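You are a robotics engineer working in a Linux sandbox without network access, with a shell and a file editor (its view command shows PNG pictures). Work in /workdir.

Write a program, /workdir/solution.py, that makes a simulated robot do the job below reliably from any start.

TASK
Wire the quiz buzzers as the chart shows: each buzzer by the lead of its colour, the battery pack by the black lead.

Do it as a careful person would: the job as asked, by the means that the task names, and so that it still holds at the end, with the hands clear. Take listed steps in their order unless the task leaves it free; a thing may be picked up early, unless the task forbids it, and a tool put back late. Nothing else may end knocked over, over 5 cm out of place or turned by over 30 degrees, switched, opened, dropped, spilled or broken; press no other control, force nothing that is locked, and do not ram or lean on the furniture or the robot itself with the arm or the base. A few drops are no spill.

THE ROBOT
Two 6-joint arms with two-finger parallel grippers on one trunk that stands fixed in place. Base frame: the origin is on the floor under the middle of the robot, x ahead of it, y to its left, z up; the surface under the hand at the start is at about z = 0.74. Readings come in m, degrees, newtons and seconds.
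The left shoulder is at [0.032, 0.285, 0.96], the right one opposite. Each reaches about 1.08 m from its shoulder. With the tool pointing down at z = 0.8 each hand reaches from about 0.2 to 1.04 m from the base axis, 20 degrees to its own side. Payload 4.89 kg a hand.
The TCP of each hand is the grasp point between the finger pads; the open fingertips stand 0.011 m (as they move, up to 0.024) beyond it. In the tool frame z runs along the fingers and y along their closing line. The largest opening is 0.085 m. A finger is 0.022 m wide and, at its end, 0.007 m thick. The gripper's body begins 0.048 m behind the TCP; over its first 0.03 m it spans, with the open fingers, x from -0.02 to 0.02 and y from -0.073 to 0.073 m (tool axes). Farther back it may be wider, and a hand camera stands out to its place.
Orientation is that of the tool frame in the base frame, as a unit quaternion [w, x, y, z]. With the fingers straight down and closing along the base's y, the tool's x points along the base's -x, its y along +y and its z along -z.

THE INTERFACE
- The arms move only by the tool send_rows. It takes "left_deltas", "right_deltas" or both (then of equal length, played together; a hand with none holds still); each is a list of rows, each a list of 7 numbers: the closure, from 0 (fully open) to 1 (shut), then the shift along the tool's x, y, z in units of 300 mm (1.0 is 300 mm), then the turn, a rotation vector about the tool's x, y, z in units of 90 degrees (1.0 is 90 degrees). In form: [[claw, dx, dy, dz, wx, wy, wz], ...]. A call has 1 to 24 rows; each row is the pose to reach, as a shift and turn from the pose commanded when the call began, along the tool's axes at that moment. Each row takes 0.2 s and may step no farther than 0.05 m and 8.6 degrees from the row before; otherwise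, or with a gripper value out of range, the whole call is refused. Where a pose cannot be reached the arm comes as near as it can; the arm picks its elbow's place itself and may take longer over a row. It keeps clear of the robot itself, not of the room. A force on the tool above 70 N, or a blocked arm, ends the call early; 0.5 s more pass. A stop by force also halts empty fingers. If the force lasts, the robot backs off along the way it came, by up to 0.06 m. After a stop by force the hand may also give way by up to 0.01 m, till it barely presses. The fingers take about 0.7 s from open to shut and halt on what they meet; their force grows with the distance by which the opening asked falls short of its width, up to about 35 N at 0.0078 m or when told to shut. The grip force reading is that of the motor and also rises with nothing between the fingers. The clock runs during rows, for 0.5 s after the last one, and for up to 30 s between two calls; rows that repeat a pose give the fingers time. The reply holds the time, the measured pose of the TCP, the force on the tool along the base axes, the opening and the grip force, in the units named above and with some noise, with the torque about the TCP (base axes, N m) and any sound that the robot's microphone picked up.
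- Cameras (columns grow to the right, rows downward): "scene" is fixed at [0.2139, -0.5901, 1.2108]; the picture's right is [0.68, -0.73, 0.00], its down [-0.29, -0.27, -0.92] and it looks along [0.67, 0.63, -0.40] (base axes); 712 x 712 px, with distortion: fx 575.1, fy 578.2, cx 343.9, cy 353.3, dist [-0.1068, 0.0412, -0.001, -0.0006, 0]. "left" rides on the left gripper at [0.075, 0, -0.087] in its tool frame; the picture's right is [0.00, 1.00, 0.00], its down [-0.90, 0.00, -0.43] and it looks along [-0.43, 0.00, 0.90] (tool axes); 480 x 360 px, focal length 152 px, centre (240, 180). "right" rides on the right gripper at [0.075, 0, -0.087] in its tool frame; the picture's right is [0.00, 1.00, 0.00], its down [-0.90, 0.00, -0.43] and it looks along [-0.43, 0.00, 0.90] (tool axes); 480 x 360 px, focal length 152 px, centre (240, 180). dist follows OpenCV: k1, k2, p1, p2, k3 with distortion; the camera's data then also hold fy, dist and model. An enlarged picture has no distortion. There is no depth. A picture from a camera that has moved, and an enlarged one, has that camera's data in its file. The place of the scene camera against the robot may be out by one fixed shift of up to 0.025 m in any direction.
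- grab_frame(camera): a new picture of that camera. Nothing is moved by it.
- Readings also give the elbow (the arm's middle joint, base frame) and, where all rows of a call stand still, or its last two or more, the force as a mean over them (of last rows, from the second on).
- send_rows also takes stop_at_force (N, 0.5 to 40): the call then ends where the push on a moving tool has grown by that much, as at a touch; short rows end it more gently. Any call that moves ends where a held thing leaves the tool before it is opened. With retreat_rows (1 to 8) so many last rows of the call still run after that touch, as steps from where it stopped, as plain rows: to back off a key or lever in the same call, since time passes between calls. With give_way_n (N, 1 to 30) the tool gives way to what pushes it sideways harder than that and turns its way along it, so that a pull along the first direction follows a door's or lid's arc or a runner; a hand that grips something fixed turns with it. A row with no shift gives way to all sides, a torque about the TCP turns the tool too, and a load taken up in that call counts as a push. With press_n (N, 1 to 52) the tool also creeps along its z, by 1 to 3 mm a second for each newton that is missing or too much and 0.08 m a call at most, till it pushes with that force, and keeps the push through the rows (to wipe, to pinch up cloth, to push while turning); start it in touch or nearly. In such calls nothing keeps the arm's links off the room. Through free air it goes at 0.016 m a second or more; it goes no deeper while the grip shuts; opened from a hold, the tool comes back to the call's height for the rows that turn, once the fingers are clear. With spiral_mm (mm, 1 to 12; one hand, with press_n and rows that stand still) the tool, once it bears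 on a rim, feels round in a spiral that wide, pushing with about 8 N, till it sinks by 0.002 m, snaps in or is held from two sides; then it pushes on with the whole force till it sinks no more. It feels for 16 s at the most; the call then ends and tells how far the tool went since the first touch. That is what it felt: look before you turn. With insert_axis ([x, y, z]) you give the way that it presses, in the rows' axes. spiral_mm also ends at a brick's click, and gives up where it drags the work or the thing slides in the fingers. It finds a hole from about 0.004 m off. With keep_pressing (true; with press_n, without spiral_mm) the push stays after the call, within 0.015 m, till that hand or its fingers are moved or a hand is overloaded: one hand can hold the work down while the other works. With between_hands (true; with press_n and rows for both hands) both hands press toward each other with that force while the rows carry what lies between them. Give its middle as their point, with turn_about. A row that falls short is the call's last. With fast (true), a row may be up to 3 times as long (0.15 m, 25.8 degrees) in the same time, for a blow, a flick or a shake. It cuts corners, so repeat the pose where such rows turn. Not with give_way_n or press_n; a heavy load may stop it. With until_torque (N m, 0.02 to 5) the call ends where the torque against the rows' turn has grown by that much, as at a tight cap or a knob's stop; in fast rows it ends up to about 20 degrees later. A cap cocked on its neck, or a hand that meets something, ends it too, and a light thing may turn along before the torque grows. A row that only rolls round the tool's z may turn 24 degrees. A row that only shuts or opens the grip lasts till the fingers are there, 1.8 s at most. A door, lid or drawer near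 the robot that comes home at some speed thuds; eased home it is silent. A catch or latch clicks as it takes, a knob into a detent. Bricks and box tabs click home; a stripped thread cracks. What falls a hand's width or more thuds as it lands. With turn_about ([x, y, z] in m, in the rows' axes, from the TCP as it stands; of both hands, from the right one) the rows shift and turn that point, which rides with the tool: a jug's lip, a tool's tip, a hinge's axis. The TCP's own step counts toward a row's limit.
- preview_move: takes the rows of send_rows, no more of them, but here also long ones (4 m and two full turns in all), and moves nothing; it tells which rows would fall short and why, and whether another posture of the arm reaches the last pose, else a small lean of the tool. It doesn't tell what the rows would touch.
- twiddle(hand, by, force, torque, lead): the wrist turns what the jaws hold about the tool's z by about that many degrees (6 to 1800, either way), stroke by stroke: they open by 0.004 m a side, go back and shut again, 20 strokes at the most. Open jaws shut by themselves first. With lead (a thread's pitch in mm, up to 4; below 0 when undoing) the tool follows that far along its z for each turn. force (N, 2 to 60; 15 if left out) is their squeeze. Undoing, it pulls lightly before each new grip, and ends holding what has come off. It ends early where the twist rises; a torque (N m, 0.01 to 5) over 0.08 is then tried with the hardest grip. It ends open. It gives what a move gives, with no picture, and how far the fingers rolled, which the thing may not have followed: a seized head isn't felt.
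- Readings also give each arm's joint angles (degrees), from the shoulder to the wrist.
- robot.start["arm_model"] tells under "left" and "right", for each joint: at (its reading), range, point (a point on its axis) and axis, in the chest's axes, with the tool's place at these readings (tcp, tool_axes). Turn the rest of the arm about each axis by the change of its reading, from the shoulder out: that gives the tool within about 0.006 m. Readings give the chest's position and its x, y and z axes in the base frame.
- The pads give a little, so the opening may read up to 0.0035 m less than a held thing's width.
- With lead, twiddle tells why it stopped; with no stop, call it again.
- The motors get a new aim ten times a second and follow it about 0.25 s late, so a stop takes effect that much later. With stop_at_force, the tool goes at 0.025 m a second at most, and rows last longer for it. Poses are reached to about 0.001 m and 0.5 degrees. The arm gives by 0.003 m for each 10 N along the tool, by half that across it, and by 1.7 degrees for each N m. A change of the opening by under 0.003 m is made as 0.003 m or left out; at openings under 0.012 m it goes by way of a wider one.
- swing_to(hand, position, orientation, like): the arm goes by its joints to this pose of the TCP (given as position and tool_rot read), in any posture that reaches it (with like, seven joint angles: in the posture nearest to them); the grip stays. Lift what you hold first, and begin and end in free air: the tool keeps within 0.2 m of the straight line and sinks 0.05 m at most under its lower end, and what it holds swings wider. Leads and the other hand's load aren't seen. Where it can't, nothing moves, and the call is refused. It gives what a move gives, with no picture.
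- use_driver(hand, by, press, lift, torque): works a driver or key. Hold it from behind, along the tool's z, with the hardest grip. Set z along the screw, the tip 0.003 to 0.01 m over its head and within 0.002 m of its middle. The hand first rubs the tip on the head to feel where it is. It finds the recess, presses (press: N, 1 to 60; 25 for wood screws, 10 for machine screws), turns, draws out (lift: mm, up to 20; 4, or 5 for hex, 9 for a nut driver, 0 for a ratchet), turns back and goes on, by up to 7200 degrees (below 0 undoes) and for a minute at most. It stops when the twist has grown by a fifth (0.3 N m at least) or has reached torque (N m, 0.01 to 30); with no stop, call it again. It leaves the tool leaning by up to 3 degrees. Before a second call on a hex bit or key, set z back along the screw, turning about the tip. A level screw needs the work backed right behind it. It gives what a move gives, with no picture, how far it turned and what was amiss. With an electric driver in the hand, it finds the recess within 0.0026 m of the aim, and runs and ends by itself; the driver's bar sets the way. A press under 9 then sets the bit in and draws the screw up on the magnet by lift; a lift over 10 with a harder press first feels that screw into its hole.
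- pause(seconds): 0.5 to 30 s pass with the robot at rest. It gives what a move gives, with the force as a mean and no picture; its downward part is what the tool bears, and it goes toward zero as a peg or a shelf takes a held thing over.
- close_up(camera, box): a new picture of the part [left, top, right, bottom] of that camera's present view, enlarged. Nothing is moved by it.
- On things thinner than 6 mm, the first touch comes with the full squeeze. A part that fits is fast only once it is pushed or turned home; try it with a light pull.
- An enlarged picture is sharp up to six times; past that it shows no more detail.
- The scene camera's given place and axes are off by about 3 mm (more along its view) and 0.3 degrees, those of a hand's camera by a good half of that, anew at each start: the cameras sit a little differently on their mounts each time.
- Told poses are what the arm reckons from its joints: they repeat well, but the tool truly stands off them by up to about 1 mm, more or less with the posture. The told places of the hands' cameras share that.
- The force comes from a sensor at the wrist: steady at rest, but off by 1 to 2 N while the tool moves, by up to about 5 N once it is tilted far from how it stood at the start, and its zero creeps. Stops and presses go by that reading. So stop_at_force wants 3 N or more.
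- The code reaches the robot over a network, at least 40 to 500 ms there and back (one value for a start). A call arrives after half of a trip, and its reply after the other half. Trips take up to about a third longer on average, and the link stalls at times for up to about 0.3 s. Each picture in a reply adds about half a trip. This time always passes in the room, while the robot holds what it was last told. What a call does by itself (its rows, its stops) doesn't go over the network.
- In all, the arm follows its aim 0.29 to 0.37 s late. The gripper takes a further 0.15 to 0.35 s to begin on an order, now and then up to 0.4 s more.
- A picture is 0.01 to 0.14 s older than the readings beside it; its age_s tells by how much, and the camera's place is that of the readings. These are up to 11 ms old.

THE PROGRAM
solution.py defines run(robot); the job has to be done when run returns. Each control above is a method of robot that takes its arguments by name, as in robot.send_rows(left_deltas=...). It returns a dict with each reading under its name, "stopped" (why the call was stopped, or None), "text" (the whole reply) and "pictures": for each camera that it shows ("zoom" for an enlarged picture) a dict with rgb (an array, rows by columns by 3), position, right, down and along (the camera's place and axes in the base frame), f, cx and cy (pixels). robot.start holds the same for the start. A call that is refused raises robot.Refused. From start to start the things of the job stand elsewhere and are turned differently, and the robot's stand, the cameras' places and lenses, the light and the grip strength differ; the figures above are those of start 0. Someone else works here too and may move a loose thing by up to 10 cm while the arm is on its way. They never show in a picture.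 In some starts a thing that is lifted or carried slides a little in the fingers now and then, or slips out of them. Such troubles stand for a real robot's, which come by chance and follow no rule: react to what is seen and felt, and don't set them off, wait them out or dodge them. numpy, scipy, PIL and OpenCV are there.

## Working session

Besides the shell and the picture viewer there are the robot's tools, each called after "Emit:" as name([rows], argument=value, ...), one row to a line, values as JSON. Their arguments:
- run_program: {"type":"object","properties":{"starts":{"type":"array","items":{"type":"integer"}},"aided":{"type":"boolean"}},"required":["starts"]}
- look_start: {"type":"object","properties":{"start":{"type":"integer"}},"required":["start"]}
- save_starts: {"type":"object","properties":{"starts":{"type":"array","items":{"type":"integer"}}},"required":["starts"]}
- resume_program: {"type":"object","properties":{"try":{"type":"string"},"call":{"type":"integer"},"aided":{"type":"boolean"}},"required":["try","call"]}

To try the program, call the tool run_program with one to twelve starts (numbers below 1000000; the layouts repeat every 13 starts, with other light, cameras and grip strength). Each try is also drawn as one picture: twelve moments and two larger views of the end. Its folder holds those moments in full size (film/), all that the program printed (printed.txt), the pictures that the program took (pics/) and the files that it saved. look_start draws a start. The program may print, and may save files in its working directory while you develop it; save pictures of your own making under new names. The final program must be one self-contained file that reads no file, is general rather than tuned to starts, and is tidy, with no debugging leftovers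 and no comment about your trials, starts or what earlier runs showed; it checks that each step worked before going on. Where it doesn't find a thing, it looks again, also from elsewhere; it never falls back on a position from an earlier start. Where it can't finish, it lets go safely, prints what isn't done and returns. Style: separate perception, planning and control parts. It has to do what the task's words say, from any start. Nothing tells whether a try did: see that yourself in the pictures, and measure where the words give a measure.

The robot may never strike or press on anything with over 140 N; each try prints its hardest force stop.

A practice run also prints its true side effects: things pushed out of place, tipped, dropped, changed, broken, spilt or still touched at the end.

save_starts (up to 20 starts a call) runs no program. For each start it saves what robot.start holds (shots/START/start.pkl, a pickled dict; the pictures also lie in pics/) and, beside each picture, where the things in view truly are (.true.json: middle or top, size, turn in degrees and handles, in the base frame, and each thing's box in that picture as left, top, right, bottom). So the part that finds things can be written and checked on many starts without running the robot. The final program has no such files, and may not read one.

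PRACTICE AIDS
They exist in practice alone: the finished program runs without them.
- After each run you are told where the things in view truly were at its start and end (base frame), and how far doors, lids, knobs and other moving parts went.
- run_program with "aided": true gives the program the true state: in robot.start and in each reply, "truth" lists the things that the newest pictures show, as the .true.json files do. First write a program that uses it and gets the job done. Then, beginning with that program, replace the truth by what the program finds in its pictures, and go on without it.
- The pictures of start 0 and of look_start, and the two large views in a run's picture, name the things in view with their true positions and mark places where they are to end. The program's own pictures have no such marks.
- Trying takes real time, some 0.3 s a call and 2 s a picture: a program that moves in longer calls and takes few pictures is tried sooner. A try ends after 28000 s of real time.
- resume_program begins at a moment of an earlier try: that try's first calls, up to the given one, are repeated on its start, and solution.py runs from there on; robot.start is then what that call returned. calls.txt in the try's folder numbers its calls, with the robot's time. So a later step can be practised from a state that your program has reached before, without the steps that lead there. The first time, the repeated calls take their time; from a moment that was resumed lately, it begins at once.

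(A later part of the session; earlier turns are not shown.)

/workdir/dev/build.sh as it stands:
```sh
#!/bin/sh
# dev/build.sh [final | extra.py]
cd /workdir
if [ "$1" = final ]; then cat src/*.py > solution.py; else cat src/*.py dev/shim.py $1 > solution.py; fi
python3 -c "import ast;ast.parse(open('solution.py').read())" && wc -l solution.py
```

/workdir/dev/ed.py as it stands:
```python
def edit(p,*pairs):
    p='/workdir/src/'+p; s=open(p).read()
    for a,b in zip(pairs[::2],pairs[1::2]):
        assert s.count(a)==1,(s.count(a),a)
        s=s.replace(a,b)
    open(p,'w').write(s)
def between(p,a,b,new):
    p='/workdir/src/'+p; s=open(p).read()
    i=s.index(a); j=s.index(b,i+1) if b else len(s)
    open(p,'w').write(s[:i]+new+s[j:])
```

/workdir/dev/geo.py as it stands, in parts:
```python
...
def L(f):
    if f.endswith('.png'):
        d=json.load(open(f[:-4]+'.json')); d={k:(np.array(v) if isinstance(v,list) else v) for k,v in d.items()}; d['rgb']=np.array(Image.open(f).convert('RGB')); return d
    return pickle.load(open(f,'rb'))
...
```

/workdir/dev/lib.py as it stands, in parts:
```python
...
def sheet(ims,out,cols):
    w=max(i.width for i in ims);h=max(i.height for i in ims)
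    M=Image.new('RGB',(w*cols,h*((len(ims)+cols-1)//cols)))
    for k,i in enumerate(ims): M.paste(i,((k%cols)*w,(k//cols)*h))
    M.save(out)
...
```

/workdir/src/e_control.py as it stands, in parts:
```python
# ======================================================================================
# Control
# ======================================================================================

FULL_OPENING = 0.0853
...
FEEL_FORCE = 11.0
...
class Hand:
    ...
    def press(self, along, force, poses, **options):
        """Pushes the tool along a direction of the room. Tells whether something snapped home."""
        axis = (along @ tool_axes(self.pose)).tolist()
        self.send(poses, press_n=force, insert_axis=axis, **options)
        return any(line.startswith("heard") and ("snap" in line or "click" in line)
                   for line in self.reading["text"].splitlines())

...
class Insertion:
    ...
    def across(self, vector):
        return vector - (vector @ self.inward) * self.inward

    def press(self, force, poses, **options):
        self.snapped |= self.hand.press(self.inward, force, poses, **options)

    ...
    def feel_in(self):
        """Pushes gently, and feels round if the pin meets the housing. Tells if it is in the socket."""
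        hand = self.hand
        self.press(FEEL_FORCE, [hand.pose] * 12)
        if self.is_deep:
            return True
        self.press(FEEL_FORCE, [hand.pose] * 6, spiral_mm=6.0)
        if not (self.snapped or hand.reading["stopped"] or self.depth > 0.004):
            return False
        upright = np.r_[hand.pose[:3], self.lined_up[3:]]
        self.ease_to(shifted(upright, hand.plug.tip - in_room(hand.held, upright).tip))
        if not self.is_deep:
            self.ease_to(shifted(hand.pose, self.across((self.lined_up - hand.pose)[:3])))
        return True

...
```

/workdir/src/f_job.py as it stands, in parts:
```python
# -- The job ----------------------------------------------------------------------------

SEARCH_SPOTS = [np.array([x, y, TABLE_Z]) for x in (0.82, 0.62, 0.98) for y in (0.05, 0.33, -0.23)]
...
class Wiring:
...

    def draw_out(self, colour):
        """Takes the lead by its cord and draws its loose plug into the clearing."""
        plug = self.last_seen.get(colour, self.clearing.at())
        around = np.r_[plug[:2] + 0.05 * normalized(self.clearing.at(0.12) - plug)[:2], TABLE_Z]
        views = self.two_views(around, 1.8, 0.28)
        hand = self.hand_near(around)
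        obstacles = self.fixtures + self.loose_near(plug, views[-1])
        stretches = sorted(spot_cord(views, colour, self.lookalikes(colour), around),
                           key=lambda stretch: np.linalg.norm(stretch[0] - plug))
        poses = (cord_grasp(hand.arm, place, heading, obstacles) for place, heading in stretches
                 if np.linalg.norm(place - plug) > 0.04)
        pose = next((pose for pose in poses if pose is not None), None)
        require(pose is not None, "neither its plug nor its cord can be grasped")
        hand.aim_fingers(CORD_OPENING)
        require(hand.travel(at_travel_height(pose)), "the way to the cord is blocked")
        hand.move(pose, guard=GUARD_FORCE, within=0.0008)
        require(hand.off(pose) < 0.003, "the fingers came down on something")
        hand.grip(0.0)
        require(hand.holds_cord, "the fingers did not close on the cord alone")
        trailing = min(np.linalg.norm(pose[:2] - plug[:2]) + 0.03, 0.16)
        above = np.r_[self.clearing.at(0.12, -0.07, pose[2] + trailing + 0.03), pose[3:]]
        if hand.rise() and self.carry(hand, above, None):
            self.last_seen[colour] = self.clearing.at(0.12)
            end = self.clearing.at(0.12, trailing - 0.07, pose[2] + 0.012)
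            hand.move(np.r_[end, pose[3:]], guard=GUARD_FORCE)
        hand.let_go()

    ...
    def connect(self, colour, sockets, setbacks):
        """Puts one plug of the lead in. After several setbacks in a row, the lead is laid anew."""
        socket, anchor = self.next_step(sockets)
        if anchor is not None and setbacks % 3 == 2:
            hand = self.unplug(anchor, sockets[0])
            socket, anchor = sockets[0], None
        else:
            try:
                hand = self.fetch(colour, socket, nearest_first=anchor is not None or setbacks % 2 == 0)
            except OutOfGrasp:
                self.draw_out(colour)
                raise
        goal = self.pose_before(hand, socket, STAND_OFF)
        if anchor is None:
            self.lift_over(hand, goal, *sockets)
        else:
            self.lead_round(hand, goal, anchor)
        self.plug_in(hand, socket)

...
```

View /workdir/tmp/a.png

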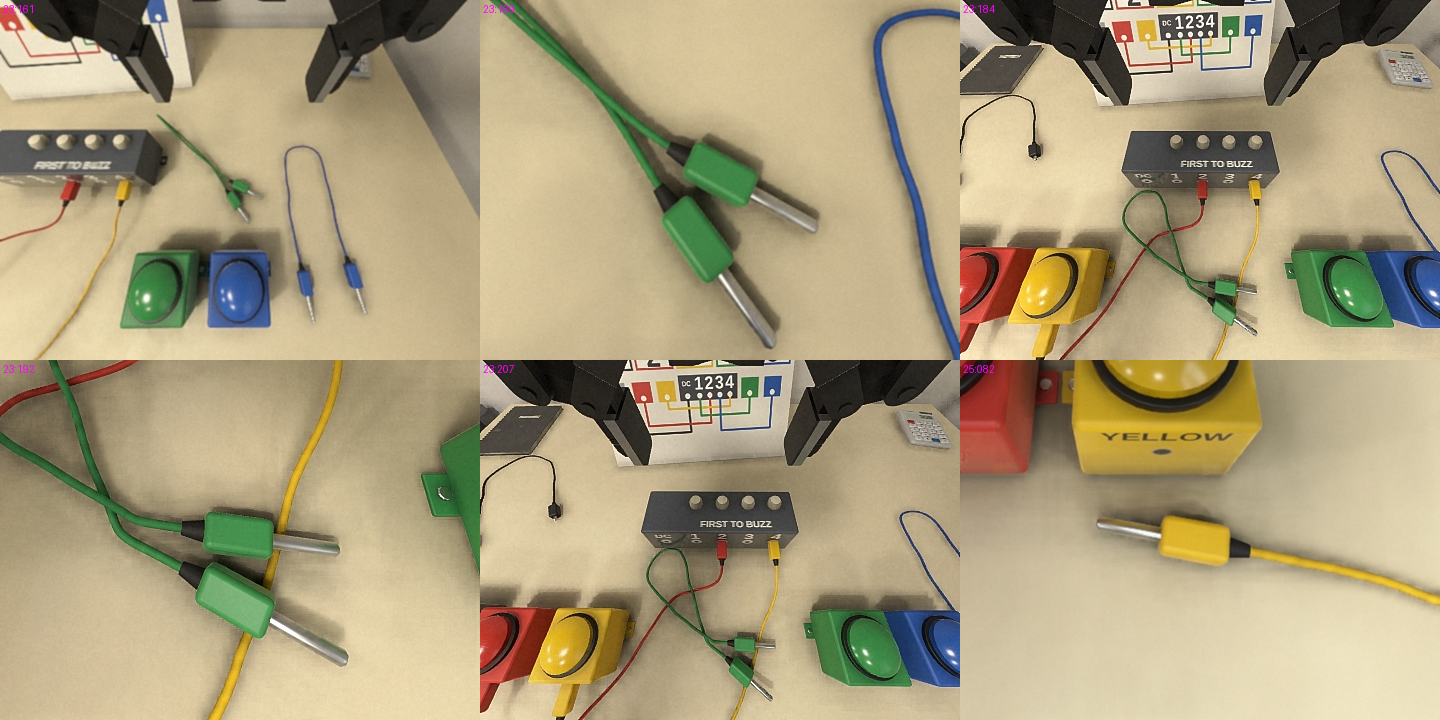

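```bash
cd /workdir && python3 - <<'E'
import sys,glob,re; sys.path.insert(0,'/workdir/dev')
from lib import *
ims=[]
def wide(D,lo,hi,pick=0):
    fs=[f for f in sorted(glob.glob(f'runs/014_start{D}/z*.pkl')) if lo<=int(f[-7:-4])<=hi and L(f)['f']<200]
    f=fs[pick]; p=L(f); im=Image.fromarray(p['rgb']).rotate(180); ImageDraw.Draw(im).text((3,3),f'{D}:{f[-7:-4]}',fill=(255,0,255)); ims.append(im)
wide(25,116,126); wide(25,150,162); wide(25,243,250); wide(23,41,48); wide(26,215,240); wide(24,215,226)
sheet(ims,'tmp/a.png',3)
E
for D in 14 15 16 20 22 23 24 25 26 30; do echo -n "$D: "; grep TAKE runs/014_start$D/log.txt | sed -E 's/.*\((.)[a-z]+, ([a-z]{3})[a-z]*\[ *([-0-9]+)\.[0-9]* +([-0-9]+)\..*\]h.*p[-0-9.]+, G.*/\2 \3,\4/' | tr '\n' ' '; echo; done
```

```text
14: yel 832,-108 yel 666,209 red 812,101 red 645,301 gre 836,-243 gre 602,-119 bla 835,360 bla 617,459 blu 787,-366 blu 741,6 blu 638,-204 
15: yel 805,-28 yel 770,36 yel 614,145 red 817,145 red 638,291 red 638,291 bla 871,382 bla 603,444 gre 881,-173 gre 601,-126 blu 823,-339 blu 595,-216 
16: yel 921,-118 yel 646,192 red 812,173 red 616,298 gre 842,-237 gre 598,-117 bla 804,353 bla 597,450 blu 745,-378 blu 604,-218 
20: yel 884,-123 yel 662,215 red 815,148 red 642,301 bla 895,369 bla 717,88 bla 636,446 gre 837,-137 gre 597,-125 blu 845,-366 blu 598,-223 
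22: yel 833,-113 yel 647,223 red 843,209 red 626,308 bla 881,356 bla 618,458 gre 873,-238 gre 597,-114 blu 745,-347 blu 610,-221 
23: yel 918,-112 yel 662,205 red 947,235 red 607,312 gre 694,20 gre 626,-120 bla 941,396 bla 620,454 blu 726,-327 blu 628,-217 
24: yel 818,-55 yel 651,189 red 809,158 red 653,287 gre 817,-203 gre 621,-129 bla 927,260 bla 620,450 blu 805,-332 blu 596,-231 
25: yel 835,-102 yel 754,93 red 856,295 red 633,319 gre 861,-232 gre 583,-120 bla 855,412 bla 628,444 bla 618,453 blu 763,-350 blu 583,-222 
26: yel 811,-11 yel 637,216 red 846,230 red 626,331 gre 900,-244 gre 594,-122 bla 846,203 bla 611,468 blu 803,-347 blu 611,-223 
30: yel 823,-79 yel 730,-13 yel 640,208 red 804,126 red 631,303 bla 868,398 bla 602,444 gre 889,-246 gre 613,-130 blu 780,-377 blu 595,-218 
```

View /workdir/tmp/a.png

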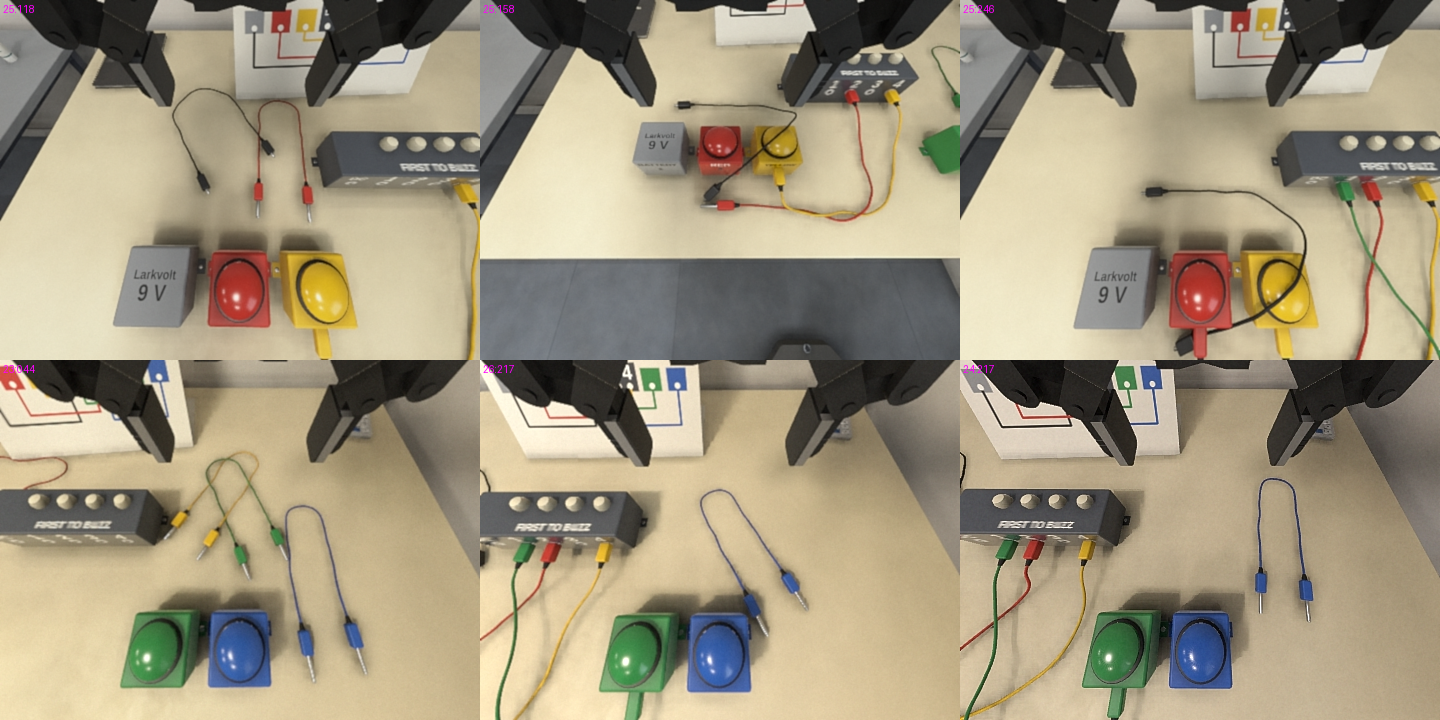

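```bash
cd /workdir && cp -r src tmp/src_014 && python3 - <<'E'
import sys; sys.path.insert(0,'dev')
from ed import *
edit('e_control.py','''        self.press(FEEL_FORCE, [hand.pose] * 6, spiral_mm=6.0)
        if not (self.snapped or hand.reading["stopped"] or self.depth > 0.004):
            return False
''','''        touched = hand.pose
        self.press(FEEL_FORCE, [touched] * 6, spiral_mm=6.0)
        went = (hand.pose - touched)[:3]
        slid_freely = went @ self.inward < 0.003 and np.linalg.norm(self.across(went)) > 0.005
        if slid_freely and not (self.snapped or hand.reading["stopped"]):
            return False
''')
edit('f_job.py','''    def draw_out(self, colour):
        """Takes the lead by its cord and draws its loose plug into the clearing."""''',
'''    def draw_out(self, colour, distance):
        """Takes the cord at least this far from its loose plug, and draws that into the clearing."""''',
"np.linalg.norm(place - plug) > 0.04)","np.linalg.norm(place - plug) > distance)",
"self.draw_out(colour)\n","self.draw_out(colour, 0.04 * (1 + setbacks % 3))\n",
"# -- The job ----------------------------------------------------------------------------\n",
"# ======================================================================================\n# The job\n# ======================================================================================\n")
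E
dev/build.sh final; grep -n -B3 -A1 '^# ====.*' solution.py | grep -v '^--' | awk 'length<30 || /# [A-Z]/' | head -40; grep -nE 'open\(|pickle|LOG|truth|import time|start[0-9]|TODO|print\(' solution.py; tail -c 60 solution.py
```

```text
1789 solution.py
17-
19-# The things and their sizes
21-
147-
148-
150-# Perception
152-
697-
698-
700-# Planning
701-#
702-# A pose of the tool is an array: x, y, z, heading, pitch, roll. At heading 0 the camera is
705-
1106-
1107-
1109-# Control
1111-
1374-
1375-
1377-# The job
1379-
1785:                print(f"Not done: the {colour} lead, because {problems[colour]}.")
oblems[colour]}.")


def run(robot):
    Wiring(robot).do()
```

Emit:
run_program(starts=[31,32,34,36,38,39,1005,2048,31337,77003,500001,900090])

```text
start 31: the program ran to its end; ended at 1034 s after 365 calls; force stops 0; side effects: none; picture: runs/015_start31/film.png
truly, at the start (base frame, m): black lead middle [0.991, 0.482, 0.743]; black plug middle [0.838, 0.487, 0.748], turned 116.0 degrees; black plug middle [0.9, 0.358, 0.748], turned 116.0 degrees; red lead middle [0.974, 0.227, 0.743]; red plug middle [0.846, 0.297, 0.748], turned 76.0 degrees; red plug middle [0.825, 0.212, 0.748], turned 76.0 degrees; yellow lead middle [0.919, -0.143, 0.743]; yellow plug middle [0.791, -0.064, 0.748], turned 82.0 degrees; yellow plug middle [0.809, -0.118, 0.748], turned 74.0 degrees; green lead middle [0.952, -0.284, 0.743]; green plug middle [0.819, -0.227, 0.748], turned 82.0 degrees; green plug middle [0.809, -0.3, 0.748], turned 81.0 degrees; blue lead middle [0.855, -0.356, 0.743]; blue plug middle [0.722, -0.293, 0.748], turned 86.0 degrees; blue plug middle [0.716, -0.367, 0.748], turned 86.0 degrees
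truly, at the end (base frame, m): black lead middle [0.661, 0.264, 0.771]; black plug middle [0.675, 0.435, 0.78], turned 90.0 degrees; black plug middle [0.85, 0.142, 0.78], turned -90.0 degrees; red lead middle [0.678, 0.165, 0.761]; red plug middle [0.685, 0.33, 0.78], turned 90.0 degrees; red plug middle [0.86, 0.046, 0.78], turned -90.0 degrees; yellow lead middle [0.685, 0.079, 0.758]; yellow plug middle [0.86, -0.042, 0.78], turned -90.0 degrees; yellow plug middle [0.685, 0.23, 0.78], turned -90.0 degrees; green lead middle [0.672, 0.002, 0.764]; green plug middle [0.86, 0.09, 0.78], turned -90.0 degrees; green plug middle [0.685, -0.13, 0.78], turned 90.0 degrees; blue lead middle [0.668, -0.076, 0.761]; blue plug middle [0.685, -0.23, 0.78], turned -90.0 degrees; blue plug middle [0.86, 0.002, 0.78], turned -90.0 degrees

start 32: the program ran to its end; ended at 1158 s after 391 calls; force stops 0; side effects: none; picture: runs/015_start32/film.png
truly, at the start (base frame, m): black lead middle [0.923, 0.488, 0.743]; black plug middle [0.776, 0.531, 0.748], turned 102.0 degrees; black plug middle [0.806, 0.39, 0.748], turned 102.0 degrees; red lead middle [1.008, 0.293, 0.743]; red plug middle [0.861, 0.303, 0.748], turned 103.0 degrees; red plug middle [0.881, 0.218, 0.748], turned 103.0 degrees; yellow lead middle [0.826, -0.031, 0.744]; yellow plug middle [0.826, -0.063, 0.748], turned 127.0 degrees; yellow plug middle [0.87, -0.122, 0.748], turned 127.0 degrees; green lead middle [1.042, -0.271, 0.743]; green plug middle [0.903, -0.239, 0.748], turned 96.0 degrees; green plug middle [0.911, -0.313, 0.748], turned 96.0 degrees; blue lead middle [0.978, -0.47, 0.743]; blue plug middle [0.864, -0.381, 0.748], turned 67.0 degrees; blue plug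 middle [0.835, -0.449, 0.748], turned 67.0 degrees
truly, at the end (base frame, m): black lead middle [0.661, 0.264, 0.774]; black plug middle [0.675, 0.435, 0.78], turned 90.0 degrees; black plug middle [0.85, 0.142, 0.78], turned -90.0 degrees; red lead middle [0.677, 0.17, 0.768]; red plug middle [0.685, 0.33, 0.78], turned 90.0 degrees; red plug middle [0.86, 0.046, 0.78], turned -90.0 degrees; yellow lead middle [0.679, 0.067, 0.758]; yellow plug middle [0.86, -0.042, 0.78], turned -90.0 degrees; yellow plug middle [0.685, 0.23, 0.78], turned 90.0 degrees; green lead middle [0.668, -0.002, 0.767]; green plug middle [0.86, 0.09, 0.78], turned -90.0 degrees; green plug middle [0.685, -0.13, 0.78], turned 90.0 degrees; blue lead middle [0.668, -0.089, 0.772]; blue plug middle [0.86, 0.002, 0.78], turned -90.0 degrees; blue plug middle [0.685, -0.23, 0.78], turned 90.0 degrees

start 34: the program ran to its end; ended at 1087 s after 361 calls; force stops 0; side effects: none; picture: runs/015_start34/film.png
truly, at the start (base frame, m): black lead middle [0.946, 0.487, 0.743]; black plug middle [0.794, 0.511, 0.748], turned 109.0 degrees; black plug middle [0.841, 0.375, 0.748], turned 109.0 degrees; red lead middle [1.048, 0.263, 0.743]; red plug middle [0.943, 0.31, 0.748], turned 90.0 degrees; red plug middle [0.944, 0.222, 0.748], turned 90.0 degrees; yellow lead middle [0.904, -0.135, 0.746]; yellow plug middle [0.828, -0.012, 0.748], turned 61.0 degrees; yellow plug middle [0.794, -0.078, 0.748], turned 62.0 degrees; green lead middle [0.997, -0.174, 0.743]; green plug middle [0.853, -0.166, 0.748], turned 102.0 degrees; green plug middle [0.868, -0.238, 0.748], turned 102.0 degrees; blue lead middle [0.918, -0.333, 0.743]; blue plug middle [0.783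, -0.383, 0.748], turned 125.0 degrees; blue plug middle [0.826, -0.443, 0.748], turned 125.0 degrees
truly, at the end (base frame, m): black lead middle [0.662, 0.254, 0.775]; black plug middle [0.85, 0.142, 0.78], turned -90.0 degrees; black plug middle [0.675, 0.435, 0.78], turned -90.0 degrees; red lead middle [0.702, 0.189, 0.779]; red plug middle [0.685, 0.33, 0.78], turned 90.0 degrees; red plug middle [0.86, 0.046, 0.78], turned -90.0 degrees; yellow lead middle [0.691, 0.077, 0.769]; yellow plug middle [0.685, 0.23, 0.78], turned 72.0 degrees; yellow plug middle [0.86, -0.042, 0.78], turned -90.0 degrees; green lead middle [0.669, 0.009, 0.762]; green plug middle [0.86, 0.09, 0.78], turned -90.0 degrees; green plug middle [0.685, -0.13, 0.78], turned 90.0 degrees; blue lead middle [0.668, -0.09, 0.771]; blue plug middle [0.86, 0.002, 0.78], turned -90.0 degrees; blue plug middle [0.685, -0.23, 0.78], turned 90.0 degrees

start 36: the program ran to its end; ended at 1169 s after 362 calls; force stops 0; side effects: none; picture: runs/015_start36/film.png
truly, at the start (base frame, m): black lead middle [1.024, 0.526, 0.743]; black plug middle [0.87, 0.522, 0.748], turned 119.0 degrees; black plug middle [0.941, 0.397, 0.748], turned 119.0 degrees; red lead middle [1.04, 0.271, 0.743]; red plug middle [0.946, 0.324, 0.748], turned 84.0 degrees; red plug middle [0.937, 0.236, 0.748], turned 84.0 degrees; yellow lead middle [1.009, -0.209, 0.743]; yellow plug middle [0.906, -0.108, 0.748], turned 60.0 degrees; yellow plug middle [0.869, -0.173, 0.748], turned 60.0 degrees; green lead middle [0.983, -0.216, 0.745]; green plug middle [0.838, -0.235, 0.748], turned 112.0 degrees; green plug middle [0.871, -0.303, 0.748], turned 110.0 degrees; blue lead middle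 [0.856, -0.358, 0.743]; blue plug middle [0.712, -0.328, 0.748], turned 97.0 degrees; blue plug middle [0.721, -0.402, 0.748], turned 97.0 degrees
truly, at the end (base frame, m): black lead middle [0.66, 0.264, 0.778]; black plug middle [0.675, 0.435, 0.78], turned 90.0 degrees; black plug middle [0.85, 0.142, 0.78], turned -90.0 degrees; red lead middle [0.692, 0.188, 0.78]; red plug middle [0.685, 0.33, 0.78], turned 90.0 degrees; red plug middle [0.86, 0.046, 0.78], turned -90.0 degrees; yellow lead middle [0.676, 0.067, 0.755]; yellow plug middle [0.86, -0.042, 0.78], turned -90.0 degrees; yellow plug middle [0.685, 0.23, 0.78], turned -90.0 degrees; green lead middle [0.668, 0.016, 0.762]; green plug middle [0.86, 0.09, 0.78], turned 90.0 degrees; green plug middle [0.685, -0.13, 0.78], turned 90.0 degrees; blue lead middle [0.669, -0.086, 0.767]; blue plug middle [0.86, 0.002, 0.78], turned -90.0 degrees; blue plug middle [0.685, -0.23, 0.78], turned 90.0 degrees

start 38: the program ran to its end; ended at 1044 s after 351 calls; force stops 0; side effects: none; picture: runs/015_start38/film.png
truly, at the start (base frame, m): black lead middle [1.026, 0.404, 0.743]; black plug middle [0.872, 0.398, 0.748], turned 120.0 degrees; black plug middle [0.945, 0.274, 0.748], turned 120.0 degrees; red lead middle [0.984, 0.244, 0.743]; red plug middle [0.846, 0.297, 0.748], turned 87.0 degrees; red plug middle [0.84, 0.209, 0.748], turned 86.0 degrees; yellow lead middle [0.971, -0.126, 0.743]; yellow plug middle [0.829, -0.103, 0.748], turned 96.0 degrees; yellow plug middle [0.836, -0.176, 0.748], turned 96.0 degrees; green lead middle [0.982, -0.297, 0.743]; green plug middle [0.855, -0.228, 0.748], turned 76.0 degrees; green plug middle [0.838, -0.3, 0.748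], turned 76.0 degrees; blue lead middle [0.899, -0.379, 0.743]; blue plug middle [0.757, -0.349, 0.748], turned 93.0 degrees; blue plug middle [0.761, -0.423, 0.748], turned 93.0 degrees
truly, at the end (base frame, m): black lead middle [0.659, 0.261, 0.772]; black plug middle [0.85, 0.142, 0.78], turned -90.0 degrees; black plug middle [0.675, 0.435, 0.78], turned -90.0 degrees; red lead middle [0.676, 0.16, 0.757]; red plug middle [0.86, 0.046, 0.78], turned -90.0 degrees; red plug middle [0.685, 0.33, 0.78], turned -90.0 degrees; yellow lead middle [0.677, 0.068, 0.754]; yellow plug middle [0.86, -0.042, 0.78], turned -90.0 degrees; yellow plug middle [0.685, 0.23, 0.78], turned -90.0 degrees; green lead middle [0.668, 0.006, 0.765]; green plug middle [0.86, 0.09, 0.78], turned -90.0 degrees; green plug middle [0.685, -0.13, 0.78], turned 90.0 degrees; blue lead middle [0.668, -0.088, 0.768]; blue plug middle [0.86, 0.002, 0.78], turned -90.0 degrees; blue plug middle [0.685, -0.23, 0.78], turned 90.0 degrees

start 39: the program ran to its end; ended at 1083 s after 382 calls; force stops 0; side effects: none; picture: runs/015_start39/film.png
truly, at the start (base frame, m): black lead middle [1.006, 0.385, 0.744]; black plug middle [0.852, 0.388, 0.748], turned 117.0 degrees; black plug middle [0.919, 0.26, 0.748], turned 116.0 degrees; red lead middle [0.975, 0.279, 0.743]; red plug middle [0.833, 0.316, 0.748], turned 93.0 degrees; red plug middle [0.837, 0.228, 0.748], turned 93.0 degrees; yellow lead middle [0.872, -0.139, 0.744]; yellow plug middle [0.808, -0.005, 0.748], turned 51.0 degrees; yellow plug middle [0.761, -0.063, 0.748], turned 51.0 degrees; green lead middle [1.033, -0.242, 0.744]; green plug middle [0.894, -0.248, 0.748], turned 108.0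 degrees; green plug middle [0.917, -0.318, 0.748], turned 108.0 degrees; blue lead middle [0.906, -0.257, 0.743]; blue plug middle [0.765, -0.287, 0.748], turned 117.0 degrees; blue plug middle [0.799, -0.353, 0.748], turned 117.0 degrees
truly, at the end (base frame, m): black lead middle [0.66, 0.26, 0.772]; black plug middle [0.85, 0.142, 0.78], turned -90.0 degrees; black plug middle [0.675, 0.435, 0.78], turned -90.0 degrees; red lead middle [0.699, 0.182, 0.775]; red plug middle [0.685, 0.33, 0.78], turned 90.0 degrees; red plug middle [0.86, 0.046, 0.78], turned -90.0 degrees; yellow lead middle [0.675, 0.072, 0.756]; yellow plug middle [0.86, -0.042, 0.78], turned -90.0 degrees; yellow plug middle [0.685, 0.23, 0.78], turned -90.0 degrees; green lead middle [0.666, -0.003, 0.766]; green plug middle [0.86, 0.09, 0.78], turned -90.0 degrees; green plug middle [0.685, -0.13, 0.78], turned 90.0 degrees; blue lead middle [0.665, -0.082, 0.763]; blue plug middle [0.685, -0.23, 0.78], turned -90.0 degrees; blue plug middle [0.86, 0.002, 0.78], turned -90.0 degrees

start 1005: the program ran to its end; ended at 1076 s after 363 calls; force stops 0; side effects: none; picture: runs/015_start1005/film.png
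truly, at the start (base frame, m): black lead middle [0.992, 0.489, 0.743]; black plug middle [0.848, 0.542, 0.748], turned 98.0 degrees; black plug middle [0.868, 0.399, 0.748], turned 98.0 degrees; red lead middle [0.916, 0.215, 0.743]; red plug middle [0.805, 0.216, 0.748], turned 83.0 degrees; red plug middle [0.794, 0.128, 0.748], turned 83.0 degrees; yellow lead middle [0.9, -0.043, 0.782]; yellow plug middle [0.816, -0.082, 0.748], turned 108.0 degrees; yellow plug middle [0.839, -0.153, 0.748], turned 108.0 degrees; green lead middle [1.022, -0.219, 0.743]; green plug middle [0.882, -0.251, 0.748], turned 118.0 degrees; green plug middle [0.916, -0.316, 0.748], turned 118.0 degrees; blue lead middle [0.918, -0.371, 0.743]; blue plug middle [0.773, -0.381, 0.748], turned 112.0 degrees; blue plug middle [0.8, -0.45, 0.748], turned 112.0 degrees
truly, at the end (base frame, m): black lead middle [0.661, 0.264, 0.773]; black plug middle [0.675, 0.435, 0.78], turned 90.0 degrees; black plug middle [0.85, 0.142, 0.78], turned -90.0 degrees; red lead middle [0.684, 0.165, 0.763]; red plug middle [0.685, 0.33, 0.78], turned 90.0 degrees; red plug middle [0.86, 0.046, 0.78], turned -90.0 degrees; yellow lead middle [0.686, 0.061, 0.753]; yellow plug middle [0.86, -0.042, 0.78], turned -90.0 degrees; yellow plug middle [0.685, 0.23, 0.78], turned -90.0 degrees; green lead middle [0.669, 0.005, 0.765]; green plug middle [0.86, 0.09, 0.78], turned -90.0 degrees; green plug middle [0.685, -0.13, 0.78], turned 90.0 degrees; blue lead middle [0.668, -0.088, 0.767]; blue plug middle [0.86, 0.002, 0.78], turned -90.0 degrees; blue plug middle [0.685, -0.23, 0.78], turned 90.0 degrees

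start 2048: the program ran to its end; ended at 1112 s after 387 calls; force stops 0; side effects: none; picture: runs/015_start2048/film.png
truly, at the start (base frame, m): black lead middle [0.995, 0.485, 0.743]; black plug middle [0.843, 0.503, 0.748], turned 111.0 degrees; black plug middle [0.895, 0.369, 0.748], turned 111.0 degrees; red lead middle [0.936, 0.219, 0.743]; red plug middle [0.825, 0.235, 0.748], turned 77.0 degrees; red plug middle [0.805, 0.149, 0.748], turned 77.0 degrees; yellow lead middle [0.98, -0.219, 0.744]; yellow plug middle [0.875, -0.118, 0.748], turned 63.0 degrees; yellow plug middle [0.855, -0.167, 0.748], turned 48.0 degrees; green lead middle [0.952, -0.28, 0.744]; green plug middle [0.808, -0.243, 0.748], turned 89.0 degrees; green plug middle [0.818, -0.313, 0.748], turned 87.0 degrees; blue lead middle [0.975, -0.403, 0.743]; blue plug middle [0.835, -0.366, 0.748], turned 90.0 degrees; blue plug middle [0.835, -0.44, 0.748], turned 90.0 degrees
truly, at the end (base frame, m): black lead middle [0.661, 0.264, 0.771]; black plug middle [0.675, 0.435, 0.78], turned 90.0 degrees; black plug middle [0.85, 0.142, 0.78], turned -90.0 degrees; red lead middle [0.685, 0.162, 0.761]; red plug middle [0.685, 0.33, 0.78], turned 90.0 degrees; red plug middle [0.86, 0.046, 0.78], turned -90.0 degrees; yellow lead middle [0.678, 0.072, 0.753]; yellow plug middle [0.86, -0.042, 0.78], turned -90.0 degrees; yellow plug middle [0.685, 0.23, 0.78], turned -90.0 degrees; green lead middle [0.666, 0.012, 0.76]; green plug middle [0.86, 0.09, 0.78], turned 90.0 degrees; green plug middle [0.685, -0.13, 0.78], turned 90.0 degrees; blue lead middle [0.668, -0.088, 0.771]; blue plug middle [0.86, 0.002, 0.78], turned -90.0 degrees; blue plug middle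 [0.685, -0.23, 0.78], turned 90.0 degrees

start 31337: the program ran to its end; ended at 1096 s after 372 calls; force stops 0; side effects: none; picture: runs/015_start31337/film.png
truly, at the start (base frame, m): black lead middle [0.996, 0.485, 0.743]; black plug middle [0.843, 0.503, 0.748], turned 111.0 degrees; black plug middle [0.895, 0.368, 0.748], turned 111.0 degrees; red lead middle [0.936, 0.219, 0.743]; red plug middle [0.825, 0.235, 0.748], turned 77.0 degrees; red plug middle [0.805, 0.149, 0.748], turned 77.0 degrees; yellow lead middle [0.98, -0.22, 0.744]; yellow plug middle [0.875, -0.118, 0.748], turned 63.0 degrees; yellow plug middle [0.855, -0.167, 0.748], turned 48.0 degrees; green lead middle [0.952, -0.28, 0.744]; green plug middle [0.808, -0.243, 0.748], turned 89.0 degrees; green plug middle [0.818, -0.314, 0.748], turned 87.0 degrees; blue lead middle [0.975, -0.403, 0.743]; blue plug middle [0.835, -0.366, 0.748], turned 90.0 degrees; blue plug middle [0.835, -0.44, 0.748], turned 90.0 degrees
truly, at the end (base frame, m): black lead middle [0.661, 0.263, 0.771]; black plug middle [0.675, 0.435, 0.78], turned 90.0 degrees; black plug middle [0.85, 0.142, 0.78], turned -90.0 degrees; red lead middle [0.687, 0.159, 0.768]; red plug middle [0.86, 0.046, 0.78], turned -90.0 degrees; red plug middle [0.685, 0.33, 0.78], turned -89.0 degrees; yellow lead middle [0.677, 0.072, 0.754]; yellow plug middle [0.86, -0.042, 0.78], turned -90.0 degrees; yellow plug middle [0.685, 0.23, 0.78], turned -90.0 degrees; green lead middle [0.67, 0.004, 0.764]; green plug middle [0.86, 0.09, 0.78], turned -90.0 degrees; green plug middle [0.685, -0.13, 0.78], turned 90.0 degrees; blue lead middle [0.668, -0.088, 0.768]; blue plug middle [0.86,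 0.002, 0.78], turned -90.0 degrees; blue plug middle [0.685, -0.23, 0.78], turned 90.0 degrees

start 77003: the program ran to its end; ended at 1048 s after 368 calls; force stops 0; side effects: none; picture: runs/015_start77003/film.png
truly, at the start (base frame, m): black lead middle [0.992, 0.489, 0.743]; black plug middle [0.848, 0.542, 0.748], turned 98.0 degrees; black plug middle [0.868, 0.399, 0.748], turned 98.0 degrees; red lead middle [0.916, 0.215, 0.743]; red plug middle [0.805, 0.216, 0.748], turned 83.0 degrees; red plug middle [0.794, 0.128, 0.748], turned 83.0 degrees; yellow lead middle [0.9, -0.043, 0.782]; yellow plug middle [0.816, -0.082, 0.748], turned 108.0 degrees; yellow plug middle [0.839, -0.153, 0.748], turned 108.0 degrees; green lead middle [1.022, -0.219, 0.743]; green plug middle [0.882, -0.251, 0.748], turned 118.0 degrees; green plug middle [0.916, -0.316, 0.748], turned 118.0 degrees; blue lead middle [0.918, -0.371, 0.743]; blue plug middle [0.773, -0.381, 0.748], turned 112.0 degrees; blue plug middle [0.8, -0.45, 0.748], turned 112.0 degrees
truly, at the end (base frame, m): black lead middle [0.661, 0.264, 0.772]; black plug middle [0.675, 0.435, 0.78], turned 90.0 degrees; black plug middle [0.85, 0.142, 0.779], turned -90.0 degrees; red lead middle [0.684, 0.165, 0.762]; red plug middle [0.685, 0.33, 0.78], turned 90.0 degrees; red plug middle [0.86, 0.046, 0.78], turned -90.0 degrees; yellow lead middle [0.684, 0.063, 0.752]; yellow plug middle [0.86, -0.042, 0.78], turned -90.0 degrees; yellow plug middle [0.685, 0.23, 0.78], turned -90.0 degrees; green lead middle [0.669, 0.005, 0.765]; green plug middle [0.86, 0.09, 0.78], turned -90.0 degrees; green plug middle [0.685, -0.13, 0.78], turned 90.0 degrees; blue lead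 middle [0.668, -0.088, 0.767]; blue plug middle [0.86, 0.002, 0.78], turned -90.0 degrees; blue plug middle [0.685, -0.23, 0.78], turned 90.0 degrees

start 500001: the program ran to its end; ended at 1058 s after 344 calls; force stops 0; side effects: none; picture: runs/015_start500001/film.png
truly, at the start (base frame, m): black lead middle [0.946, 0.487, 0.743]; black plug middle [0.794, 0.511, 0.748], turned 109.0 degrees; black plug middle [0.841, 0.375, 0.748], turned 109.0 degrees; red lead middle [1.048, 0.263, 0.743]; red plug middle [0.943, 0.31, 0.748], turned 90.0 degrees; red plug middle [0.944, 0.222, 0.748], turned 90.0 degrees; yellow lead middle [0.904, -0.135, 0.746]; yellow plug middle [0.828, -0.012, 0.748], turned 61.0 degrees; yellow plug middle [0.794, -0.078, 0.748], turned 62.0 degrees; green lead middle [0.997, -0.174, 0.743]; green plug middle [0.853, -0.166, 0.748], turned 102.0 degrees; green plug middle [0.868, -0.238, 0.748], turned 102.0 degrees; blue lead middle [0.918, -0.333, 0.743]; blue plug middle [0.783, -0.383, 0.748], turned 125.0 degrees; blue plug middle [0.826, -0.443, 0.748], turned 125.0 degrees
truly, at the end (base frame, m): black lead middle [0.662, 0.263, 0.786]; black plug middle [0.675, 0.435, 0.78], turned 90.0 degrees; black plug middle [0.85, 0.142, 0.78], turned -90.0 degrees; red lead middle [0.698, 0.189, 0.784]; red plug middle [0.685, 0.33, 0.78], turned 90.0 degrees; red plug middle [0.86, 0.046, 0.78], turned -90.0 degrees; yellow lead middle [0.687, 0.074, 0.775]; yellow plug middle [0.685, 0.23, 0.78], turned 71.0 degrees; yellow plug middle [0.86, -0.042, 0.78], turned -90.0 degrees; green lead middle [0.669, 0.009, 0.761]; green plug middle [0.86, 0.09, 0.78], turned -90.0 degrees; green plug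 middle [0.685, -0.13, 0.78], turned 90.0 degrees; blue lead middle [0.668, -0.089, 0.77]; blue plug middle [0.86, 0.002, 0.78], turned -90.0 degrees; blue plug middle [0.685, -0.23, 0.78], turned 90.0 degrees

start 900090: the program ran to its end; ended at 945 s after 339 calls; force stops 0; side effects: none; picture: runs/015_start900090/film.png
truly, at the start (base frame, m): black lead middle [0.993, 0.46, 0.743]; black plug middle [0.844, 0.497, 0.748], turned 104.0 degrees; black plug middle [0.878, 0.357, 0.748], turned 104.0 degrees; red lead middle [0.982, 0.218, 0.743]; red plug middle [0.862, 0.295, 0.748], turned 70.0 degrees; red plug middle [0.831, 0.213, 0.748], turned 70.0 degrees; yellow lead middle [0.968, -0.119, 0.743]; yellow plug middle [0.823, -0.119, 0.748], turned 108.0 degrees; yellow plug middle [0.845, -0.19, 0.748], turned 108.0 degrees; green lead middle [1.0, -0.284, 0.743]; green plug middle [0.862, -0.241, 0.748], turned 88.0 degrees; green plug middle [0.859, -0.315, 0.748], turned 88.0 degrees; blue lead middle [0.877, -0.368, 0.743]; blue plug middle [0.734, -0.353, 0.748], turned 99.0 degrees; blue plug middle [0.745, -0.426, 0.748], turned 99.0 degrees
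truly, at the end (base frame, m): black lead middle [0.661, 0.264, 0.771]; black plug middle [0.675, 0.435, 0.78], turned 90.0 degrees; black plug middle [0.85, 0.142, 0.78], turned -90.0 degrees; red lead middle [0.677, 0.164, 0.763]; red plug middle [0.685, 0.33, 0.78], turned 90.0 degrees; red plug middle [0.86, 0.046, 0.78], turned -90.0 degrees; yellow lead middle [0.678, 0.072, 0.755]; yellow plug middle [0.86, -0.042, 0.78], turned -90.0 degrees; yellow plug middle [0.685, 0.23, 0.78], turned -90.0 degrees; green lead middle [0.668, 0.006, 0.765]; green plug middle [0.86, 0.09, 0.78], turned -90.0 degrees; green plug middle [0.685, -0.13, 0.78], turned 90.0 degrees; blue lead middle [0.668, -0.088, 0.768]; blue plug middle [0.86, 0.002, 0.78], turned -90.0 degrees; blue plug middle [0.685, -0.23, 0.78], turned 90.0 degrees
```

```bash
cd /workdir; ls runs | tail -14; for d in runs/015_start*; do echo "== $d: $(wc -l < $d/calls.txt) calls; printed: [$(cat $d/printed.txt)]"; done; python3 -m py_compile solution.py && echo compiled; wc -l solution.py; grep -nE "open\(|pickle|truth|imwrite|np\.save|np\.load|print\(" solution.py
```

```text
014_start26
014_start30
015_start1005
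015_start2048
015_start31
015_start31337
015_start32
015_start34
015_start36
015_start38
015_start39
015_start500001
015_start77003
015_start900090
== runs/015_start1005: 363 calls; printed: []
== runs/015_start2048: 387 calls; printed: []
== runs/015_start31: 365 calls; printed: []
== runs/015_start31337: 372 calls; printed: []
== runs/015_start32: 391 calls; printed: []
== runs/015_start34: 361 calls; printed: []
== runs/015_start36: 362 calls; printed: []
== runs/015_start38: 351 calls; printed: []
== runs/015_start39: 382 calls; printed: []
== runs/015_start500001: 344 calls; printed: []
== runs/015_start77003: 368 calls; printed: []
== runs/015_start900090: 339 calls; printed: []
compiled
1789 solution.py
1785:                print(f"Not done: the {colour} lead, because {problems[colour]}.")
```

```bash
cd /workdir; d=$(ls -d runs/015_start* | head -1); ls $d; head -c 2500 $d/calls.txt; echo; echo ...; tail -n 5 $d/calls.txt | cut -c1-400
```

```text
calls.txt
film
film.png
pics
printed.txt
solution.py
1 2.4 s send_rows
2 5.8 s send_rows
3 6.0 s grab_frame
4 6.2 s close_up
5 9.5 s send_rows
6 9.7 s close_up
7 11.9 s send_rows
8 12.1 s close_up
9 15.3 s send_rows
10 15.5 s close_up
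11 17.8 s send_rows
12 18.0 s close_up
13 22.5 s send_rows
14 26.1 s send_rows
15 26.3 s grab_frame
16 26.5 s close_up
17 28.8 s send_rows
18 29.0 s close_up
19 33.7 s send_rows
20 37.4 s send_rows
21 37.6 s close_up
22 40.6 s send_rows
23 40.8 s close_up
24 43.0 s send_rows
25 43.2 s close_up
26 45.7 s send_rows
27 45.9 s close_up
28 48.1 s send_rows
29 48.4 s close_up
30 52.6 s send_rows
31 56.6 s send_rows
32 56.8 s close_up
33 59.6 s send_rows
34 59.8 s close_up
35 62.2 s send_rows
36 62.4 s close_up
37 66.6 s send_rows
38 71.2 s send_rows
39 71.4 s close_up
40 76.1 s send_rows
41 80.2 s send_rows
42 80.3 s close_up
43 83.0 s send_rows
44 83.2 s close_up
45 84.9 s send_rows
46 85.1 s close_up
47 91.8 s send_rows
48 94.2 s send_rows
49 98.2 s send_rows
50 98.4 s close_up
51 101.1 s send_rows
52 102.9 s send_rows
53 108.3 s send_rows
54 113.9 s send_rows
55 116.5 s send_rows
56 134.6 s send_rows
57 152.1 s send_rows
58 157.7 s send_rows
59 163.3 s send_rows
60 167.9 s send_rows
61 171.9 s send_rows
62 172.1 s close_up
63 172.7 s close_up
64 174.7 s send_rows
65 177.9 s send_rows
66 180.6 s send_rows
67 184.2 s send_rows
68 187.0 s send_rows
69 188.8 s send_rows
70 191.0 s send_rows
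71 195.0 s send_rows
72 199.6 s send_rows
73 202.4 s send_rows
74 202.6 s close_up
75 205.4 s send_rows
76 205.6 s close_up
77 207.3 s send_rows
78 207.5 s close_up
79 216.1 s send_rows
80 216.3 s close_up
81 218.1 s send_rows
82 218.3 s close_up
83 223.3 s send_rows
84 228.9 s send_rows
85 230.7 s send_rows
86 236.3 s send_rows
87 245.4 s send_rows
88 252.3 s send_rows
89 254.1 s send_rows
90 259.2 s send_rows
91 263.6 s send_rows
92 263.8 s close_up
93 266.5 s send_rows
94 266.6 s close_up
95 268.5 s send_rows
96 268.7 s close_up
97 272.2 s send_rows
98 276.3 s send_rows
99 276.5 s close_up
100 279.1 s send_rows
101 280.9 s send_rows
102 286.3 s send_rows
103 307.3 s send_rows
104 311.4 s send_rows
105 311.6 s close_up
106 312.2 s close_up
107 314.1 s send_rows
108 315.5 s send_rows
109 318.7 s send_rows
110 321.5 s send_rows
111 324.2 s send_rows
112 326.0 s send_rows
113 328.4 s send_rows
114 332.4 s send_rows
115 335.2 s send_rows
116 335.4 s close_up
117 337.8 s send_rows
118 338.0 s close_up
119 339.9 s send_rows
120 340.1 s close_up
121 346.8 s send_rows
122 349.4 s send_rows
123 353.5 s se
...
359 1070.5 s send_rows
360 1070.7 s close_up
361 1072.5 s send_rows
362 1072.7 s close_up
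363 1076.0 s send_rows
```

```bash
cd /workdir; for d in runs/015_start*; do cmp -s solution.py $d/solution.py && echo "$d same" || echo "$d DIFFERS"; done; grep -niE "start [0-9]|trial|earlier run|debug|TODO" solution.py; sed -n 1,40p solution.py; sed -n 1745,1789p solution.py
```

```text
runs/015_start1005 same
runs/015_start2048 same
runs/015_start31 same
runs/015_start31337 same
runs/015_start32 same
runs/015_start34 same
runs/015_start36 same
runs/015_start38 same
runs/015_start39 same
runs/015_start500001 same
runs/015_start77003 same
runs/015_start900090 same
"""Wires the quiz buzzers and the battery pack to the control unit as the chart shows.

Perception finds the boxes, their sockets, the chart's numbers and the loose plugs in the
hand cameras' pictures. Planning chooses a plug, a hand, a grasp and a route. Control carries
the plan out with guarded moves. Lengths are in metres, angles in degrees, forces in newtons.
"""
import itertools
from contextlib import suppress
from dataclasses import dataclass, replace
from functools import lru_cache

import cv2
import numpy as np
from scipy import ndimage
from scipy.sparse.csgraph import dijkstra
from scipy.spatial.transform import Rotation

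# ======================================================================================
# The things and their sizes
# ======================================================================================

TABLE_Z = 0.74
SOCKET_Z = TABLE_Z + 0.040
HOLE_RADIUS = 0.0037
BUZZERS = ("red", "yellow", "green", "blue")
LEADS = BUZZERS + ("black",)

BUZZER_SIZE = (0.072, 0.072, 0.066)
BOX_SIZES = {**dict.fromkeys(BUZZERS, BUZZER_SIZE),
             "battery": (0.080, 0.080, 0.068), "unit": (0.080, 0.250, 0.076)}
UNIT_SOCKETS = {"DC": 0.092, 1: 0.040, 2: -0.004, 3: -0.048, 4: -0.092}   # left of its middle

PLUG_BODY = np.array([0.030, 0.016, 0.016])
PLUG_ROUNDING = 0.003
PLUG_REST_Z = TABLE_Z + PLUG_BODY[2] / 2
HANGING_LENGTH = 0.53   # from the fingers that hold one plug down to the tip of the other
PIN_LENGTH = {**dict.fromkeys(BUZZERS, 0.030), "black": 0.010}

CAMERA_IN_TOOL = np.array([0.075, 0.0, -0.087])
RELEASE_OPENING = 0.026
        return None if self.is_wired(sockets) else problem

    # -- The whole

    def inspect(self):
        """Looks at the plugs that were put in, and strikes off those that are not there."""
        unchecked = dict(self.plugged)
        while unchecked:
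            first = next(iter(unchecked.values())).centre
            group = {name: plug for name, plug in unchecked.items()
                     if np.abs(plug.centre - first)[:2].max() < 0.12}
            middle = np.mean([plug.centre for plug in group.values()], axis=0)
            with suppress(Setback):
                views = self.two_views(middle, 2.0, 0.24)
                for name, plug in group.items():
                    if not is_in_place(views, plug):
                        del self.plugged[name]
            unchecked = {name: plug for name, plug in unchecked.items() if name not in group}

    def is_wired(self, sockets):
        return all(socket.name in self.plugged for socket in sockets)

    def do(self):
        self.survey()
        links = {}
        if "unit" in self.boxes:
            self.clearing = Clearing(self.boxes)
            links = self.links()
        problems = {colour: "a housing or its place on the chart was not found"
                    for colour in LEADS if colour not in links}
        for _ in range(ROUNDS):
            for colour, sockets in links.items():
                problems[colour] = self.wire(colour, sockets) or "a plug came out"
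            self.inspect()
            if all(self.is_wired(sockets) for sockets in links.values()):
                break
        for hand in self.hands.values():
            hand.park()
        for colour in LEADS:
            if colour not in links or not self.is_wired(links[colour]):
                print(f"Not done: the {colour} lead, because {problems[colour]}.")


def run(robot):
    Wiring(robot).do()
```

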